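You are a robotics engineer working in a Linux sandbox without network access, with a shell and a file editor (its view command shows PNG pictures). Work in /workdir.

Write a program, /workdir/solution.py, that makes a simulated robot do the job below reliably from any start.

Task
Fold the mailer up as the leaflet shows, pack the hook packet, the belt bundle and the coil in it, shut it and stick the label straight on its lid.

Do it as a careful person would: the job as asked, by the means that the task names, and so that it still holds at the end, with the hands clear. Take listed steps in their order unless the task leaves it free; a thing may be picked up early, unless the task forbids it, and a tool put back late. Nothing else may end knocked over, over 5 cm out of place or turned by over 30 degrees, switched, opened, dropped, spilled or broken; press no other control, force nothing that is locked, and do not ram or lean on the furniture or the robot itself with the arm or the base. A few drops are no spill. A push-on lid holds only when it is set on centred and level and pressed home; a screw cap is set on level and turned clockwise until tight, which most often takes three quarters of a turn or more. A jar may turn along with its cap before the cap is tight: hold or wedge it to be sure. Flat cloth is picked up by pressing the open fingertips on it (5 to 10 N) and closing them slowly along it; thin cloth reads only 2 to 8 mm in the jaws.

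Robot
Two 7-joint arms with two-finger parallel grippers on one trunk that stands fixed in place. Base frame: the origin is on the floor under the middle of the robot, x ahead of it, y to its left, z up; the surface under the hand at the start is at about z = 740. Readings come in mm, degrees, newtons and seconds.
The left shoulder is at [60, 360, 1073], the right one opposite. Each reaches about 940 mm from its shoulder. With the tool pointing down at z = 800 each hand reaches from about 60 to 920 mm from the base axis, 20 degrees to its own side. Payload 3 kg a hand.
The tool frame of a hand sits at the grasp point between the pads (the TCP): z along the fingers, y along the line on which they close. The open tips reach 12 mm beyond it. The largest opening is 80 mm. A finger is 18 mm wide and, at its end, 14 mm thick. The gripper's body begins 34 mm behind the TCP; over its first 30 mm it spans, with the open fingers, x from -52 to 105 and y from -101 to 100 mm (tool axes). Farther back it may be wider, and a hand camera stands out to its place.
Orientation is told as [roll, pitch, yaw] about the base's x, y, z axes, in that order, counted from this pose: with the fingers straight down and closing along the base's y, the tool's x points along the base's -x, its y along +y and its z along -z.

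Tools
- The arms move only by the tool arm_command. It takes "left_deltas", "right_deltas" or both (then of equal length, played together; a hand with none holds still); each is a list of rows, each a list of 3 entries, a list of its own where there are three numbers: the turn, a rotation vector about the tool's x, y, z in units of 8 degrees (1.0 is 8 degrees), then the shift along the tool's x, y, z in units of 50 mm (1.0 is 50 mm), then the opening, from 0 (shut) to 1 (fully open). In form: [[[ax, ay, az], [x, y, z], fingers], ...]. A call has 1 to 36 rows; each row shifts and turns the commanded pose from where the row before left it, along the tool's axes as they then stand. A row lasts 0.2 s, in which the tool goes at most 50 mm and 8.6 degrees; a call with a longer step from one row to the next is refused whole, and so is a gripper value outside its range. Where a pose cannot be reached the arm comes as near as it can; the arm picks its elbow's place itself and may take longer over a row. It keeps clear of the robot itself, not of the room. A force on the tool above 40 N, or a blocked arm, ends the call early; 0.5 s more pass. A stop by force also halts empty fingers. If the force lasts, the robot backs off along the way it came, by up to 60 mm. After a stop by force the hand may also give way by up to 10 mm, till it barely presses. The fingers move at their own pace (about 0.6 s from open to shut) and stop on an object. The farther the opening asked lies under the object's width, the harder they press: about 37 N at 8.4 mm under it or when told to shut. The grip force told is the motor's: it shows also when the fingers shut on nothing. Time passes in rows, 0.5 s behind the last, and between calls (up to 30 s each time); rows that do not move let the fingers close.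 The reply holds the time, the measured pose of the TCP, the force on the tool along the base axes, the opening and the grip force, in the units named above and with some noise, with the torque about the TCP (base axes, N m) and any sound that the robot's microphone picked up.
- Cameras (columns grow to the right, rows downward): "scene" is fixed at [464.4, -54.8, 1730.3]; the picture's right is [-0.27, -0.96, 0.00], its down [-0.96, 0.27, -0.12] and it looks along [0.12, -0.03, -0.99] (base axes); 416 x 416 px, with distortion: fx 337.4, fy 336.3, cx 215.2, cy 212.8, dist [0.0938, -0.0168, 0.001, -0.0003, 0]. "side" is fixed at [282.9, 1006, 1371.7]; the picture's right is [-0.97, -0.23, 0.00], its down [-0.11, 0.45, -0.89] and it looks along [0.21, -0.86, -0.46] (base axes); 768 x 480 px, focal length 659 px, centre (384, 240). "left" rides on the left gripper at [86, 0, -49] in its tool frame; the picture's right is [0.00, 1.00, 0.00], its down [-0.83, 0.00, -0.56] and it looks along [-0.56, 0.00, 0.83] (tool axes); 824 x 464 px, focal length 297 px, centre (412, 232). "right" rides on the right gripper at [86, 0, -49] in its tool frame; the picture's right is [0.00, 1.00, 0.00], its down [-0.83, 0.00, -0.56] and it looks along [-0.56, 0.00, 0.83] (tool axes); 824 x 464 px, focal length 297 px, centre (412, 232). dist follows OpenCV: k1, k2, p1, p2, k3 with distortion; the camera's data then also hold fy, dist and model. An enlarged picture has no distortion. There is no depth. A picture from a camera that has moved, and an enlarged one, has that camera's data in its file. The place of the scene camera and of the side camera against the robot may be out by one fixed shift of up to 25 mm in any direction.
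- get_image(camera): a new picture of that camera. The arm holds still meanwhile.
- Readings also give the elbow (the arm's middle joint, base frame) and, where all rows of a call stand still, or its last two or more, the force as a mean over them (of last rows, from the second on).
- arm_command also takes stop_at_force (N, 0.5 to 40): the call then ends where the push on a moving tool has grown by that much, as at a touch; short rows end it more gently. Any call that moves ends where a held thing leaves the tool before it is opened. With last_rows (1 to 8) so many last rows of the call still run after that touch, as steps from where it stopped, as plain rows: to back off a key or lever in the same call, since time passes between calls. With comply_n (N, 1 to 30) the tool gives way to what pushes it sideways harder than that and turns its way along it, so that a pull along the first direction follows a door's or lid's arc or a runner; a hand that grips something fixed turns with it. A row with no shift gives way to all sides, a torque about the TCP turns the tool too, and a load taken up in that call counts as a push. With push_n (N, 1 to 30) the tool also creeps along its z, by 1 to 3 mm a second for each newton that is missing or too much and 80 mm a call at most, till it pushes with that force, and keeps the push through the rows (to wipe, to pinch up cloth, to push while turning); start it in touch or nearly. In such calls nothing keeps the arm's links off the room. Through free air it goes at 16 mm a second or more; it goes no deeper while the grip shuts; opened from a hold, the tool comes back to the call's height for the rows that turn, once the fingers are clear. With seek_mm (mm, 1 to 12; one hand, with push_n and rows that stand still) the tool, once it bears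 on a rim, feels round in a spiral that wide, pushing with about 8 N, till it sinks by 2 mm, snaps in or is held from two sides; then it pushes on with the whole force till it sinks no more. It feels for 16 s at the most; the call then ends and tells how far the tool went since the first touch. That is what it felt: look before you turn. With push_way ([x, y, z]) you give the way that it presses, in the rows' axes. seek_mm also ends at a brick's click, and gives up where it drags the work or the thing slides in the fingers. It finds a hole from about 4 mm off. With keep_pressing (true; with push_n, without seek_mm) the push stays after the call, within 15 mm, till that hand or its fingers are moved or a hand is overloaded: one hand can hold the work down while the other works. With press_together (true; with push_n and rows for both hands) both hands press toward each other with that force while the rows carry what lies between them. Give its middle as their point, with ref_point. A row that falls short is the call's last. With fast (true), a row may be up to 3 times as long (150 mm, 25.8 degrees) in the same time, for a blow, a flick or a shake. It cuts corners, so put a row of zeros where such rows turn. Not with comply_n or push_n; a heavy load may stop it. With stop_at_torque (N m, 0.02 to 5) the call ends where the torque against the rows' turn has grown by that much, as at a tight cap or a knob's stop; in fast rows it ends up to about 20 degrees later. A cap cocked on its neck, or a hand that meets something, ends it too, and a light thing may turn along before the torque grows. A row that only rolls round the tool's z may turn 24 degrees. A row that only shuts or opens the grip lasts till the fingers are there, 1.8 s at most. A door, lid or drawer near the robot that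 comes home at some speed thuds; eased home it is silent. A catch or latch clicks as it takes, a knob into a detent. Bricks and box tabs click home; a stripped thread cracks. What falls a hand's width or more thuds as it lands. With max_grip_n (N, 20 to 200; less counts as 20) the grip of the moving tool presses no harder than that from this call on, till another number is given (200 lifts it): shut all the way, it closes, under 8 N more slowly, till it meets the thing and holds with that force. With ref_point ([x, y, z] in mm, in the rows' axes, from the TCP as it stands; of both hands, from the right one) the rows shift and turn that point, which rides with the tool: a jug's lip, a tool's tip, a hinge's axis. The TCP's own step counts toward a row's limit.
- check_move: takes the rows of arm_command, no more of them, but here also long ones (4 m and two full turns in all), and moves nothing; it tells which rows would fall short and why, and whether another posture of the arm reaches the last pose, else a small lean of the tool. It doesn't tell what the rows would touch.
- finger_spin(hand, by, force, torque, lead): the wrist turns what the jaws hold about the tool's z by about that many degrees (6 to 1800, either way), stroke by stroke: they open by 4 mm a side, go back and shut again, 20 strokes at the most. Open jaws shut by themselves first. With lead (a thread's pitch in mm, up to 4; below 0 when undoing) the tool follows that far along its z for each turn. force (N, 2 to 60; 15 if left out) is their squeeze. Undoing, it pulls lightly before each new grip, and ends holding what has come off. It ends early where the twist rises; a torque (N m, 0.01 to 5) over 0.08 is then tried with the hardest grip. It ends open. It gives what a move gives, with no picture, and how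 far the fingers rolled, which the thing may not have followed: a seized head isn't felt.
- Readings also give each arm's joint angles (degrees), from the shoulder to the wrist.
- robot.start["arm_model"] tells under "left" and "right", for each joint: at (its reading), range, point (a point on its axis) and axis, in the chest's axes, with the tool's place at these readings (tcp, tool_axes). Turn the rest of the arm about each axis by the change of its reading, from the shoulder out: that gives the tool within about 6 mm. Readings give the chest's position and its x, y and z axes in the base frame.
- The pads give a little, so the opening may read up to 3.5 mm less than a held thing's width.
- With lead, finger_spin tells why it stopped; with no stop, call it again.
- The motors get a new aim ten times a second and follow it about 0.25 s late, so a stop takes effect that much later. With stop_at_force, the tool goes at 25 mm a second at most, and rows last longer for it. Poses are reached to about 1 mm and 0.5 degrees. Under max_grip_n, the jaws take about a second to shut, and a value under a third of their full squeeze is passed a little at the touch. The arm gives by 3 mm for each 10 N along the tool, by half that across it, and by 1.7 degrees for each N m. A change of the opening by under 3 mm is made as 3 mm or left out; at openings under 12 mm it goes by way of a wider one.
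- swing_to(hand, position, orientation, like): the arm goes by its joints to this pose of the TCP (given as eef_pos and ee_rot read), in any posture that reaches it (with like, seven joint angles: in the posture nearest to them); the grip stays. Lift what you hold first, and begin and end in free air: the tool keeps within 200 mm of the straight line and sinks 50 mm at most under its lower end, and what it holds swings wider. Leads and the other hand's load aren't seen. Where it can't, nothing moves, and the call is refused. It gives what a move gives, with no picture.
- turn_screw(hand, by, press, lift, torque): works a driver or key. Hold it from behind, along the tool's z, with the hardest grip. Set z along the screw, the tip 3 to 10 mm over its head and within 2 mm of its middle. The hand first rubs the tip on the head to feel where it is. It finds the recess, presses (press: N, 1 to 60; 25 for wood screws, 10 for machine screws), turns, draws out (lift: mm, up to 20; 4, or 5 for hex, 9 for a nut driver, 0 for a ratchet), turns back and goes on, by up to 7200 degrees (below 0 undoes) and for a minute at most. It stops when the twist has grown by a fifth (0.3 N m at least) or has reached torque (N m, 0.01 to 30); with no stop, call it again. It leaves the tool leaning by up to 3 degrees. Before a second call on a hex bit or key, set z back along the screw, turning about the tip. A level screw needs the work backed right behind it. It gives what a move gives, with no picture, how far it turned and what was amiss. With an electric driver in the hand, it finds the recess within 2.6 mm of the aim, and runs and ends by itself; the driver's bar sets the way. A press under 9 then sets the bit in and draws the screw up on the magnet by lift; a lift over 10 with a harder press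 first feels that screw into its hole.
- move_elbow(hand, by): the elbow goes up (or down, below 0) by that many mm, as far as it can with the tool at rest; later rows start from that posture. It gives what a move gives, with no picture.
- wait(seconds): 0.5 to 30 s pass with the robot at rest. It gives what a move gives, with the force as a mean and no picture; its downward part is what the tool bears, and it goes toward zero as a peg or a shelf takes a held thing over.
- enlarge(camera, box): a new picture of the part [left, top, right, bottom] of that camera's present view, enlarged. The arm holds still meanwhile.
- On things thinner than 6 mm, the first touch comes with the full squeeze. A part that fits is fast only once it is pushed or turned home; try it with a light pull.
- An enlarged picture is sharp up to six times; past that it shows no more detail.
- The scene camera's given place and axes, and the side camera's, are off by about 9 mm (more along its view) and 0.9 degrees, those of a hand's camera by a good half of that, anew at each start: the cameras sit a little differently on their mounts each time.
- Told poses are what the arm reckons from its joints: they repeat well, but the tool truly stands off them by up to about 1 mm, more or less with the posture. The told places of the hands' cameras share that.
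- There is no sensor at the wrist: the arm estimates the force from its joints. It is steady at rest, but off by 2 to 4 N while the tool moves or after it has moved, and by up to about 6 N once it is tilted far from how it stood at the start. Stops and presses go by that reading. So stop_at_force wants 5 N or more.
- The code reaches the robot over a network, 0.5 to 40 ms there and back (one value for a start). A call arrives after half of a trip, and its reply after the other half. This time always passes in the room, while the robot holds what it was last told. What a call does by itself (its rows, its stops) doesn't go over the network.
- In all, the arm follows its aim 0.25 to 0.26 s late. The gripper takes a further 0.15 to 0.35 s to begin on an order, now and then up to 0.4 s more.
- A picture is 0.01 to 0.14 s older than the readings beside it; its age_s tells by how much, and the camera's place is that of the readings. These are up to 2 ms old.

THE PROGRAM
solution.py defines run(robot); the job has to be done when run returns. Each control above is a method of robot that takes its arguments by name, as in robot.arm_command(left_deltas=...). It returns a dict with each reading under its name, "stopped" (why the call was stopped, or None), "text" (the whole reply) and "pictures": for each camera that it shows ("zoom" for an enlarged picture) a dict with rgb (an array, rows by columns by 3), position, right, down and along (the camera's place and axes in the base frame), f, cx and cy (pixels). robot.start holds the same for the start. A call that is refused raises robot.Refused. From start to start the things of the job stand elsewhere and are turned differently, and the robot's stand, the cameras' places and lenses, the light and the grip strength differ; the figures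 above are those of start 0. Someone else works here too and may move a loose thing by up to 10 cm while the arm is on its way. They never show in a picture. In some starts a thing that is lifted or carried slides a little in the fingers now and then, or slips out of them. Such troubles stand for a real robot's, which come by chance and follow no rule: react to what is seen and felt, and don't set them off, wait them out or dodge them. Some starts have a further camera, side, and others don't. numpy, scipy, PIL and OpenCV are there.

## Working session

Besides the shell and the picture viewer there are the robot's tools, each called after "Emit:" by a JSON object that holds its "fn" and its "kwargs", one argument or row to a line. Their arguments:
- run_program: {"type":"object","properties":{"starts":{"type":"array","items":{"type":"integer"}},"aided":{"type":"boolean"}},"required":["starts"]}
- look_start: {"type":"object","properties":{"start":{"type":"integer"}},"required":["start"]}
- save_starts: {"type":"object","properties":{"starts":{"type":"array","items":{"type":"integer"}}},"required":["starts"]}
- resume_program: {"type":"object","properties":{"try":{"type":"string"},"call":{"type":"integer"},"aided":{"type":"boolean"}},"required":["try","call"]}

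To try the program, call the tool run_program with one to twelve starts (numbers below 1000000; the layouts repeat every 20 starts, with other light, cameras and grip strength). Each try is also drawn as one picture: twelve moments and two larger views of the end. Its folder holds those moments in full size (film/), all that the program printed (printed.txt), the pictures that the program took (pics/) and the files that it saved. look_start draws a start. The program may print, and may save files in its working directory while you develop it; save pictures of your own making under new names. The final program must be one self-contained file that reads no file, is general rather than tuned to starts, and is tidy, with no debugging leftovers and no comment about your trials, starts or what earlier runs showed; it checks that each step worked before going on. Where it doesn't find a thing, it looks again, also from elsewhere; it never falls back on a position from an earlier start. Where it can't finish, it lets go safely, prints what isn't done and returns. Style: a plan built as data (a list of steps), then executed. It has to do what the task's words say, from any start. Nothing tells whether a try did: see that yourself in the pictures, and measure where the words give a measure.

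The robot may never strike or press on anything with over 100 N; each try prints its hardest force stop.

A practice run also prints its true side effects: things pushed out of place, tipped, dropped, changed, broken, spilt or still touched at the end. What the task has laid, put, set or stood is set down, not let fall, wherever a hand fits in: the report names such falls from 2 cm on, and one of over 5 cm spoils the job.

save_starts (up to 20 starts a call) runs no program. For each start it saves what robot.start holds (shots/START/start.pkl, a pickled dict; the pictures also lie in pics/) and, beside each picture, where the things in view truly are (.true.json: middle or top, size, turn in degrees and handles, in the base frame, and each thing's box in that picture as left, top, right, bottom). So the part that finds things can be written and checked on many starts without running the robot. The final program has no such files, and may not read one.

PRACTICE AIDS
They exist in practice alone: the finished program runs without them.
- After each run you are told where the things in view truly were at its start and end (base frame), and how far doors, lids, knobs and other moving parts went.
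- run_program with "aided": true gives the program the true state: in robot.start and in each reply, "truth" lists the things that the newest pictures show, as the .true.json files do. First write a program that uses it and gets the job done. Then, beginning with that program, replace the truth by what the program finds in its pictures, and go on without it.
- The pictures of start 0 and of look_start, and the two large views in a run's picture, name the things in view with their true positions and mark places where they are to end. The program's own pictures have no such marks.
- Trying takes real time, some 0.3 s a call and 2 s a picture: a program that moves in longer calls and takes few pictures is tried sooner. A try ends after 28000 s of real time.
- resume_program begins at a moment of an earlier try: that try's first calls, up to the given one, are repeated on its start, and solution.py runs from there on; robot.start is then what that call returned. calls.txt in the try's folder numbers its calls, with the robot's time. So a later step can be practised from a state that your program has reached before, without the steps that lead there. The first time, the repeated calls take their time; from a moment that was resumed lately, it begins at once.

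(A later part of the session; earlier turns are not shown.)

```bash
cd /workdir; ls runs/059* runs/060* | head -40 | tr '\n' ' '; for r in 057 059 060; do echo "--- $r"; cut -c1-210 runs/${r}*/printed.txt | tail -n 16; done; cat dev/e4.py | sed -n '/def side/,$p' | head -50
```

```text
runs/059_start0: calls.txt film film.png printed.txt solution.py  runs/060_start0: a.png b.png be.png calls.txt co.png film film.png ho.png pics printed.txt solution.py --- 057
('pre', -7, 24)  [1, 0, 5] 24.2 0.1 [90.3, 81.8, 97.5] [95.2  1.5] 8.0 
close  [-2, 2, 7] 10.3 37.6 [90.3, 82.0, 98.3] [96.4  1.4] 8.0 
deeper  [-7, -1, 20] 10.3 37.0 [90.3, 82.0, 98.3] [96.4  1.4] 8.0 
open  [-4, -2, 17] 20.0 0.1 [90.4, 94.0, 86.3] [96.4 -0. ] 8.0 
up  [0, 1, 0] 23.9 0.0 [89.6, 93.1, 86.3] [95.3  0.2] 8.0 
('pre', -7, 15)  [-6, -9, 26] 23.9 0.1 [90.4, 94.1, 86.1] [96.3 -0. ] 9.0 
close  [-5, 0, 28] 10.3 37.3 [90.3, 94.1, 86.4] [96.7 -0. ] 9.0 
deeper  [-7, -1, 39] 10.3 37.0 [90.3, 94.1, 86.3] [96.5 -0. ] 9.0 
open stopped in row 4 (right hand): [0, 2, 2] 20.0 0.0 [89.6, 93.3, 86.1] [95.3  0.2] 8.0 ['stopped in row 4 (right hand): the force on the tool passed its limit at 41 N (the readings are from after the stop); 
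up  [-1, 2, 1] 24.2 0.0 [89.6, 93.3, 86.1] [95.3  0.2] 8.0 
('pre', -12, 18)  [-2, -3, 15] 24.2 0.1 [90.4, 94.1, 86.1] [96.3 -0. ] 8.0 
close  [-2, 2, 13] 12.2 37.0 [90.3, 93.9, 86.5] [96.5 -0. ] 9.0 
deeper  [-4, -1, 25] 12.2 37.0 [90.3, 93.9, 86.5] [96.5 -0. ] 9.0 
open  [-4, -6, 28] 19.8 0.2 [90.4, 94.4, 86.0] [96.5 -0.1] 8.0 
up  [-1, 1, 0] 23.7 0.0 [89.6, 93.4, 86.0] [95.3  0.1] 8.0 
271.6 off F[0, 1, -1] w29.9 > [472, 8, 742] -89.0  bw=88 fw=90 lbe=-16 llw=4 rwt=93
--- 059
close  [-2, 2, -3] 9.2 10.7 [90.0, 68.9, 111.1] [96.5  3. ] 6.0 
25  [-5, -2, 12] 9.2 11.0 [90.1, 69.4, 110.7] [96.6  3. ] 6.0 
21 stopped in row 3 (left hand):  [0, 1, -2] 9.4 11.3 [89.9, 78.2, 102.1] [96.5  1.9] 6.0 ['stopped in row 3 (left hand): the force on the tool passed its limit at 40 N (the readings are from after the stop); t
18  [-1, -2, 15] 9.4 11.7 [90.2, 79.7, 100.6] [96.5  1.7] 6.0 ['heard: click, click']
15  [-4, -4, 24] 9.4 11.2 [90.3, 79.7, 100.6] [96.5  1.7] 6.0 
13  [-5, -5, 27] 9.4 11.7 [90.3, 80.6, 99.7] [96.5  1.6] 6.0 
open  [-3, -4, 28] 20.5 0.0 [90.4, 91.6, 88.7] [96.4  0.3] 6.0 
236.1 off F[-2, 2, 0] w30.4 > [472, 6, 742] -90.0  bw=88 fw=90 lbe=-16 llw=4 rwt=91
--- 060
306.4 (98, 118, 4) F[0, 2, 1] w69.7 > [472, 5, 741] -90.0  fw=91 liw=6 llw=3 low=85 lwt=13 rbe=90 rfe=90 riw=90 row=90 rwt=90
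308.7 (48, 70, 0) F[0, 1, 2] w69.7 > [472, 5, 741] -90.0  fw=90 lbe=90 lfe=94 liw=10 low=90 lwt=81 rfe=90 riw=90 row=90 rwt=90
310.0 (48, 55, 0) F[0, 0, 2] w69.7 > [472, 5, 741] -90.0  fw=90 lbe=90 lfe=94 liw=14 low=90 lwt=99 rfe=90 riw=90 row=90 rwt=90
   J [[25, 19, 6, 140, -6, 21, 37], [26, 19, 16, 145, 46, 9, -95]]
55  [1, -1, 2] 55.0 0.8 [90.4, 99.3, 29.0] [40.2 25.6] 6.0 
42  [0, -1, 2] 42.1 0.2 [90.3, 99.2, 45.1] [54.6 12.3] 6.0 
24  [-2, -4, 5] 24.6 1.6 [90.2, 99.0, 61.2] [72.   3.4] 6.0 
close  [1, 0, 4] 10.3 14.5 [90.3, 68.9, 108.7] [93.5  3. ] 6.0 
20  [-2, 0, 15] 9.4 10.4 [90.0, 82.7, 97.7] [96.6  1.4] 5.0 ['heard: click, click']
13  [-7, 4, 31] 9.4 11.2 [90.0, 89.7, 90.7] [96.5  0.5] 4.0 
open  [0, 0, 1] 20.5 0.0 [89.6, 89.6, 90.3] [95.9  0.6] 5.0 
326.0 locked F[0, 0, -1] w20.5 > [472, 5, 741] -90.0  fw=90 lbe=90 lfe=90 liw=90 low=90 lwt=89 rfe=90 riw=90 row=90 rwt=90
330.9 done > [472, 5, 741] -90.0  lfe=90 liw=90 llw=3 low=90 lwt=89 rfe=90 riw=90 row=90 rwt=90
{'name': 'hook packet', 'centre': [668.0, 170.0, 748.0], 'size': [70.0, 40.0, 16.0], 'yaw': 176.0, 'tilt': 0, 'foot_top_z': [740.0, 756.0]}
{'name': 'belt bundle', 'centre': [432.0, 285.0, 748.0], 'size': [54.0, 54.0, 17.0], 'yaw': 100.0, 'tilt': 0, 'foot_top_z': [740.0, 757.0]}
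{'name': 'coil', 'centre': [629.0, 254.0, 748.0], 'size': [52.0, 52.0, 16.0], 'yaw': -105.0, 'tilt': 0, 'foot_top_z': [740.0, 756.0]}
def sidewall(a,F,s):
    D=Frame(F.origin-[0,0,8],F.axes); G=F.turned(about_y(-s*12),np.array([-s*155,0,0]))
    P=lambda *q,**k: lead(F,s,*q,**k)
    a.travel({s:[P(270,130,20,70)]}); a.work({-s:[holder(G,-s,rows=6)]}); st(a,'rolled',-s)
    a.travel({s:[P(262,60,20,70)]}); a.work({s:[P(231,60,20,70,rows=3)]}); st(a,'under',s)
    a.work({s:[P(211,63,20,70)],-s:[holder(D,-s,rows=8)]}); st(a,'back',0)
    for qs in ([(188,88,18),(158,106,13)],[(125,116,8),(98,118,4)],[(72,110,0),(54,90,0),(48,70,0)],[(48,55,0)]):
        a.work({s:[P(*q,70,rows=3) for q in qs]}); st(a,qs[-1],s)
def hook(F,s,u,v,gap,z=20,rows=1):
    return F.way((s*u,v-gap/2,z),tool(90+90*s,50,90-90*s),gap,rows=rows)
def hookear(a,F,s):
    H=lambda *q,**k: hook(F,s,*q,**k)
    a.travel({s:[H(200,95,70,110),H(185,95,70,40),H(133,95,70)]}); joints(a)
    a.work({s:[H(133,56,70,rows=3),H(127,38,50,rows=3),H(116,24,30,rows=3),Way(rows=5)]}); st(a,'hooked',s)
    a.travel({s:[H(135,45,30),H(185,45,30,60),H(200,30,30,120)]}); st(a,'let go')
def nudge(a,F,s):
    H=lambda *q,**k: hook(F,s,*q,**k)
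    a.travel({s:[H(200,20,70,170),H(200,135,70,110),H(139,135,70,103)]})
    a.work({s:[H(139,90,70,103,rows=3),H(139,62,70,103,rows=4)]}); st(a,'nudge',s)
    a.travel({s:[H(139,110,70,103),H(200,110,70,120),H(200,20,70,170)]}); st(a,'nudged',s)
def squeeze(a,F,s):
    P=lambda *q,**k: lead(F,s,*q,**k)
    for u,z,g in [(48,42,55),(56,33,42),(70,29,24),(81,29,9.6),(81,25,9.6),(81,22,9.6),(81,20,9.6)]:
        for _ in range(3):
            r=a.send({s:[P(u,z,0,g,rows=3),Way(rows=2)]})
            if not r: break
            print(r[:70])
        st(a,(u,z,g),s)
    a.work({s:[P(70,22,0,30,rows=4)]}); st(a,'open',s); a.travel({s:[P(70,140,0,30),P(200,160,0,30)]}); st(a,'off',s)
def sidego(a,s,tag,w,**k):
    r=a.send({s:[w,Way(rows=2)]},**k); T=truth(a); g=[T['mailer %s '%HANDS[s]+n]['now'] for n in ('outer wall','wall top','inner wall') if 'mailer %s '%HANDS[s]+n in T]
    foot=np.round([103+69*np.cos(np.radians(g[0]))+7*np.cos(np.radians(g[0]+g[1]))+71*np.cos(np.radians(sum(g))),1.5+69*np.sin(np.radians(g[0]))+7*np.sin(np.radians(g[0]+g[1]))+70*np.sin(np.radians(sum(g)))],1) if len(g)==3 else None
    print(tag,(r or '')[:30],a.read(s,'contact_force').round().astype(int).tolist(),a.width(s),a.read(s,'gripper_force'),g,foot,T['mailer']['centre'][1],extra(a) or '')
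def lock(a,F,s):
    P=lambda *q,**k: lead(F,s,*q,**k)
    Q=lambda z,g,rows=3: F.way((s*99.7,-3,z),tool(-90),g,rows=rows)
    go=lambda *q,**k: sidego(a,s,*q,**k)
    go('55',P(48,42,0,55,rows=3)); go('42',P(56,33,0,42,rows=3)); go('24',P(70,29,0,24,rows=3))
    a.work({-s:[holder(F,-s,u=70,gap=20,rows=4)]})
    go('close',Q(31,7,5))
    for z in (20,13): go(z,Q(z,7,5))
    go('open',Q(13,20)); a.travel({s:[Q(100,20)]}); st(a,'locked',s)
def grabfront(a,F,s,u=70):
    D=Frame(F.origin-[0,0,8],F.axes)
    a.travel({s:[holder(F,s,gap=40,back=90,u=u),holder(F,s,gap=40,u=u)]}); a.work({s:[holder(F,s,gap=0,u=u,rows=6),holder(D,s,u=u,rows=4)]}); st(a,'holding',s)
```

```bash
cd /workdir
grep -h "^--" runs/075_start0/log.txt; grep -rhoi "back[a-z]* off[^.;]*" runs/*/printed.txt runs/*/log.txt | sort | uniq -c | head; grep -rho "stopped in row[^']*" runs/*/printed.txt | sed 's/[0-9]\+/N/g' | cut -c1-260 | sort | uniq -c | sort -rn | head -12; dev/L 075_start8 4 28 | tail -14
```

```text
-- saved s0 at call 12, real 86 s
-- saved s1 at call 40, real 189 s
-- saved s2 at call 49, real 230 s
-- saved s3 at call 64, real 338 s
-- saved s4 at call 97, real 515 s
-- saved s5 at call 118, real 676 s
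-- saved s6 at call 147, real 912 s
     16 stopped in row N (right hand): the force on the tool passed its limit at N N (the readings are from after the stop); the commanded pose is now the measured one
      9 stopped in row N (right hand): the force on the tool passed its limit  [
      5 stopped in row N (left hand): the force on the tool passed its limit at N N (the readings are from after the stop); the commanded pose is now the measured one
      2 stopped in row N (right hand): the held thing left the tool; the commanded pose is now the measured one
      2 stopped in row N (right hand): the force on the tool changed by as much as was asked; the commanded pose now lies on the row
      2 stopped in row N (right hand): [N, N, N] N.N N.N [N.N, N.N, N.N] [N.N  N.N] N.N [
      2 stopped in row N (right hand): [N, -N, N] N.N N.N [N.N, N.N, N.N] [N.N  N.N] N.N [
      1 stopped in row N (right hand): the force on the tool passed its limit [
      1 stopped in row N (right hand): the force on the tool passed its limit 
      1 stopped in row N (right hand): the force on the tool changed by as muc 
      1 stopped in row N (right hand): [N, -N, N] N.N N.N [N.N, N.N, N.N] [N.N  N. ] N.N [
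      1 stopped in row N (left hand): the force on the tool passed its limit a [
 92 245.6 fold_back:1211 L[6,2,11] w2.7 m4 R[-4,-1,27] w65.7 >471,2,741 y-88 t0 li=-12
 93 246.7 fold_back:1211 L[3,2,15] w2.5 m6 R[-3,0,27] w65.7 >471,2,741 y-88 t0 li=-26
 94 247.9 fold_back:1211 L[2,2,12] w2.5 m4 R[-4,0,27] w65.7 >471,2,741 y-88 t0 
 95 249.0 fold_back:1211 L[2,2,10] w2.5 R[-4,0,27] w65.7 >471,2,741 y-88 t0 
 96 250.2 fold_back:1211 L[4,1,14] w2.5 m5 R[-4,-1,27] w65.7 >471,2,742 y-88 t0 Lbe=-4 Rbe=-3
 97 251.3 fold_back:1211 L[5,2,20] w2.5 m7 R[-3,0,27] w65.7 >471,2,742 y-88 t1 Lbe=-10 Rbe=-10
 98 260.9 wait:315/fold_back L[4,2,13] w2.5 R[-3,0,27] w65.7 >471,2,742 y-88 t1 Lbe=-20 Rbe=-20
 99 263.2 fold_back:1221 L[-1,3,4] w2.5 R[-4,-1,28] w65.7 >472,2,743 y-88 t1 fl=-1 Lbe=-7 Rbe=-7
100 265.0 leave:300/fold_back L[0,2,4] w29.6 R[-3,-1,27] w65.7 >472,2,742 y-88 t0 Lw=4
101 266.4 leave:301/fold_back L[-1,-1,4] w29.6 R[-3,-1,27] w65.7 >473,2,742 y-88 t0 
102 268.2 fold_back:1223 R[-2,0,0] w65.7 m9 >472,1,741 y-88 t0 
103 269.1 fold_back:1223 R[-3,0,0] w65.7 m9 >472,1,741 y-88 t0 
104 270.1 fold_back:1223 R[-2,-1,1] w65.7 >472,1,741 y-88 t0 
105 272.6 views:837/look L[0,-2,1] w79.8 R[-1,-1,0] w79.8 >472,1,741 y-88 t0 
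```

```bash
cd /workdir; ls; wc -l src/*.py
```

```text
__pycache__
dev
pics
runs
shots
solution.py
src
start0
  320 src/a_motion.py
  170 src/b_model.py
  291 src/c_vision.py
  331 src/d_job.py
  341 src/e_steps.py
   63 src/f_plan.py
 1516 total
```

```bash
cd /workdir; cat src/a_motion.py
```

```text
"""Folds a die-cut mailer, packs three things in it, shuts it and labels it."""
from contextlib import suppress
from dataclasses import dataclass, field, replace
from functools import partial
from itertools import groupby, product
from typing import Callable

import cv2
import numpy as np
from scipy.optimize import least_squares
from scipy.spatial.transform import Rotation

LEFT, RIGHT = -1, 1
HANDS = {LEFT: "left", RIGHT: "right"}
UP = np.array([0.0, 0.0, 1.0])
TIP = 12.0           # the fingertips reach this far beyond the TCP
OPEN = 80.0          # largest opening
NEAR, FAR = -1, 1
CAMERA, CAMERA_AXIS = np.array([86.0, 0.0, -49.0]), np.array([-0.56, 0.0, 0.83])
TOOL_DOWN = np.diag([-1.0, 1.0, -1.0])
CAMERA_MIDDLE = {LEFT: 125.0, RIGHT: 235.0}   # middle of the wrist's range, as the heading of the hand's camera
UPRIGHT = [0, -10, 0, 135, 0, 55, -45]        # joint angles of an arm with its elbow up
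SHOULDERS = {side: np.array([60.0, -360.0 * side, 1073.0]) for side in HANDS}
BENCH = 740.3


class Failed(Exception):
    """A step did not come off."""


# ---------------------------------------------------------------- geometry

def turn(vector):
    """The rotation matrix of a rotation vector in degrees."""
    return Rotation.from_rotvec(np.asarray(vector, float), degrees=True).as_matrix()


def turn_of(matrix):
    return Rotation.from_matrix(matrix).as_rotvec(degrees=True)


def about_x(angle):
    return turn([angle, 0, 0])


def about_y(angle):
    return turn([0, angle, 0])


def about_z(angle):
    return turn([0, 0, angle])


def ray(angle):
    return np.array([np.cos(np.radians(angle)), np.sin(np.radians(angle))])


def heading(vector):
    return np.degrees(np.arctan2(vector[1], vector[0]))


def wrap(angle, period=360.0):
    return (angle + period / 2) % period - period / 2


def norm(vector):
    return np.linalg.norm(vector, axis=-1)


def tool(camera, lean=0.0, toward=0.0):
    """Tool axes: fingers down, the camera standing out at one heading, the hand's top leaning toward another."""
    return turn([*(lean * ray(toward + 90)), 0]) @ about_z(camera + 180) @ TOOL_DOWN


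def split_tool(axes, side):
    """Tool axes as [lean about x, lean about y, camera heading], the heading within that wrist's range."""
    normal = np.cross(UP, -axes[:, 2])
    lean = normal / max(norm(normal), 1e-9) * np.degrees(np.arctan2(norm(normal), -axes[2, 2]))
    camera = heading((turn(lean).T @ axes)[:, 0])
    return np.array([*lean[:2], CAMERA_MIDDLE[side] + wrap(camera - CAMERA_MIDDLE[side])])


def join_tool(parts):
    return turn([*parts[:2], 0]) @ tool(parts[2])


@dataclass
class Way:
    """A waypoint of one hand: TCP, tool axes, opening in mm; what is None stays as it is."""
    point: np.ndarray = None
    axes: np.ndarray = None
    gap: float = None
    rows: int = 1

    def back(self, distance):
        """This waypoint drawn back along the fingers."""
        return replace(self, point=self.point - distance * self.axes[:, 2])


@dataclass
class Frame:
    """A place with axes of its own."""
    origin: np.ndarray
    axes: np.ndarray

    @property
    def yaw(self):
        return heading(self.axes[:, 0])

    def point(self, local):
        return np.asarray(local, float) @ self.axes.T + self.origin

    def local(self, point):
        return (np.asarray(point, float) - self.origin) @ self.axes

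    def moved(self, *shift):
        return Frame(self.point(shift), self.axes)

    def turned(self, rotation, pivot):
        """This frame after a rotation about a point, both told in its own axes."""
        return Frame(self.point(np.subtract(pivot, rotation @ pivot)), self.axes @ rotation)

    def way(self, local, axes, gap=None, at=(0, 0, TIP), rows=1):
        """The waypoint that brings the tool's point `at` to a place in this frame."""
        axes = self.axes @ axes
        return Way(self.point(local) - axes @ np.asarray(at, float), axes, gap, rows)

    def carrying(self, way, goal, rows=1):
        """Where a waypoint that rides with this frame comes when the frame moves to a goal."""
        return goal.way(self.local(way.point), self.axes.T @ way.axes, at=(0, 0, 0), rows=rows)


def level(x, y, yaw, height=0.0):
    """A level frame on or above the bench."""
    return Frame(np.array([x, y, BENCH + height]), about_z(yaw))


def cramp(side, way):
    """By how many mm the wrist would come nearer to its shoulder than the bent elbow likes."""
    x, y, z = (SHOULDERS[side] - way.point) @ way.axes
    return max(0.0, 228 - np.hypot(np.hypot(x, y) - 88, z + 207))


def uncramped(side, way):
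    """The waypoint with the hand's top leaning away from the shoulder as far as the arm needs."""
    if way.point is None or way.axes is None:
        return way
    outward = ray(heading(way.point - SHOULDERS[side]) + 90)
    ways = (replace(way, axes=turn([*(lean * outward), 0]) @ way.axes) for lean in range(40))
    return next((leaning for leaning in ways if not cramp(side, leaning)), way)


def lookout(frame, target, camera, tilt, distance):
    """The waypoint from which the hand's camera, tilted off the vertical toward a heading, looks at a target."""
    return frame.way(target, tool(camera, 34 - tilt, camera + 180), OPEN, at=CAMERA + distance * CAMERA_AXIS)


def finger_way(frame, finger, local, axes, gap, up=0.0, rows=1):
    """Places the inner face of the finger on the side -1 or 1 of the frame's second axis, `up` above its tip."""
    return frame.way(local, axes, gap, at=(0, finger * np.sign(axes[1, 1]) * gap / 2, TIP - up), rows=rows)


# ---------------------------------------------------------------- arms

def eased(length, top, gentle):
    """Shares of a stretch for its rows: short steps at both ends, none over `top`."""
    count = 1
    while True:
        rank = np.minimum(np.arange(count) + 1.4, np.arange(count)[::-1] + 1.0)
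        steps = np.minimum(top, gentle * rank ** 1.2)
        if steps.sum() >= length:
            return np.cumsum(steps) / steps.sum()
        count += 1


class Arms:
    """Moves the hands through waypoints given in the base frame."""

    def __init__(self, robot):
        self.robot = robot
        self.last = dict(robot.start)
        self.aim = {side: self.pose(side) for side in HANDS}
        self.gap = {side: min(OPEN, self.width(side)) for side in HANDS}
        self.clicks = 0

    def note(self, reply):
        self.last.update(reply)
        self.clicks += sum(line.count("click") for line in reply["text"].splitlines() if line.startswith("heard"))
        return reply

    def read(self, side, name):
        return np.array(self.last[f"{HANDS[side]}_{name}"], float)

    def pose(self, side):
        axes = Rotation.from_euler("xyz", self.read(side, "ee_rot"), degrees=True).as_matrix()
        return self.read(side, "eef_pos"), axes @ TOOL_DOWN

    def tip(self, side):
        point, axes = self.pose(side)
        return point + TIP * axes[:, 2]

    def width(self, side):
        return float(self.read(side, "width"))

    def miss(self, side):
        """How far the hand stands from its aim, in mm; a degree counts as a millimetre."""
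        (point, axes), (aim, aim_axes) = self.pose(side), self.aim[side]
        return max(norm(point - aim), norm(turn_of(axes.T @ aim_axes)))

    def poses(self, paths):
        """The (TCP, axes, opening) of each row for each hand; the hands reach their n-th waypoints together."""
        now = {side: (*self.aim[side], self.gap[side]) for side in paths}
        rows = {side: [] for side in paths}
        for index in range(max(map(len, paths.values()))):
            legs, length, least = {}, 0.0, 1
            for side, path in paths.items():
                way = path[index] if index < len(path) else Way()
                point, axes, gap = now[side]
                now[side] = tuple(old if new is None else new
                                  for old, new in zip(now[side], (way.point, way.axes, way.gap)))
                parts = split_tool(axes, side)
                change = split_tool(now[side][1], side) - parts
                legs[side] = (point, now[side][0] - point, parts, change)
                length = max(length, norm(legs[side][1]), 5.6 * np.hypot(norm(change[:2]), change[2]))
                least = max(least, way.rows)
            shares = eased(length, 40.0, 12.0)
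            if len(shares) < least:
                shares = np.arange(1, least + 1) / least
            for side, (point, shift, parts, change) in legs.items():
                rows[side] += [(point + k * shift, join_tool(parts + k * change), now[side][2]) for k in shares]
        return rows

    def send(self, paths, **options):
        """Plays the paths; gives the reason if a call was stopped."""
        rows = self.poses(paths)
        for first in range(0, len(next(iter(rows.values()))), 36):
            deltas = {}
            for side in rows:
                deltas[f"{HANDS[side]}_deltas"] = listed = []
                for point, axes, gap in rows[side][first:first + 36]:
                    before, before_axes = self.aim[side]
                    listed.append([(turn_of(before_axes.T @ axes) / 8).tolist(),
                                   (before_axes.T @ (point - before) / 50).tolist(),
                                   float(np.clip(gap / OPEN, 0, 1))])
                    self.aim[side], self.gap[side] = (point, axes), gap
            stopped = self.note(self.robot.arm_command(**deltas, **options))["stopped"]
            if stopped or "push_n" in options:
                for side in rows:
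                    self.aim[side] = self.pose(side)
            if stopped:
                return stopped
        return None

    def work(self, paths, **options):
        """A move that touches things on its way, but is not meant to be stopped."""
        stopped = self.send(paths, **options)
        if stopped:
            raise Failed(stopped)

    def travel(self, paths):
        """A move that ends in free air, where the hands have to arrive."""
        self.work({side: [uncramped(side, way) for way in path] for side, path in paths.items()})
        goals = {side: Way(*self.aim[side]) for side in paths}
        for attempt in range(3):
            late = [side for side in paths if self.miss(side) > 1.5]
            if not late:
                return
            if attempt:
                self.aim.update({side: self.pose(side) for side in late})
            self.work({side: [goals[side], Way()] for side in late})
        if any(self.miss(side) > 4 for side in paths):
            raise Failed("a hand did not get where it was sent")

    def press(self, side, force, keep=True):
        """Presses along the fingers, starting from just above the surface."""
        self.work({side: [Way(rows=6)]}, push_n=force, keep_pressing=keep)

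    def bear_down(self, side, give=5.5):
        """Lowers a hand until its arm gives by so many mm, at about 3 N each; returns the pose in which it rests."""
        for _ in range(4):
            point = self.aim[side][0]
            missing = give - (self.pose(side)[0] - point)[2]
            if missing < 1:
                break
            self.work({side: [Way(point - missing * UP, rows=4)]})
        return Way(self.aim[side][0] + give * UP, self.aim[side][1])

    def take(self, side, way):
        """Comes in along the fingers and shuts them on card."""
        self.travel({side: [way.back(80), way]})
        self.work({side: [Way(gap=20, rows=3), Way(gap=0, rows=5)]})
        self.check_grip(side)

    def check_grip(self, side):
        if self.width(side) < 1.2:
            raise Failed("there is no card in the fingers")

    def leave(self, side, gap=30, distance=70):
        """Opens the fingers and draws them back."""
        self.send({side: [Way(gap=gap, rows=4)]})
        self.travel({side: [Way(*self.aim[side]).back(distance)]})

    def straighten(self, side):
        """Brings an arm that has wound itself up back to its upright posture, the hand staying where it is."""
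        joints = self.read(side, "joint angles")
        if abs(joints[2]) > 35 or abs(joints[4]) > 60 or joints[5] < 0:
            point, axes = self.aim[side]
            angles = Rotation.from_matrix(axes @ TOOL_DOWN).as_euler("xyz", degrees=True)
            with suppress(self.robot.Refused):
                self.note(self.robot.swing_to(hand=HANDS[side], position=point.tolist(),
                                              orientation=angles.tolist(), like=UPRIGHT))
                self.aim[side] = self.pose(side)

    def wait(self, seconds):
        self.note(self.robot.wait(seconds=seconds))

    def picture(self, camera, box=None):
        if box is None:
            return self.note(self.robot.get_image(camera=camera))["pictures"][camera]
        return self.note(self.robot.enlarge(camera=camera, box=[int(v) for v in box]))["pictures"]["zoom"]
```

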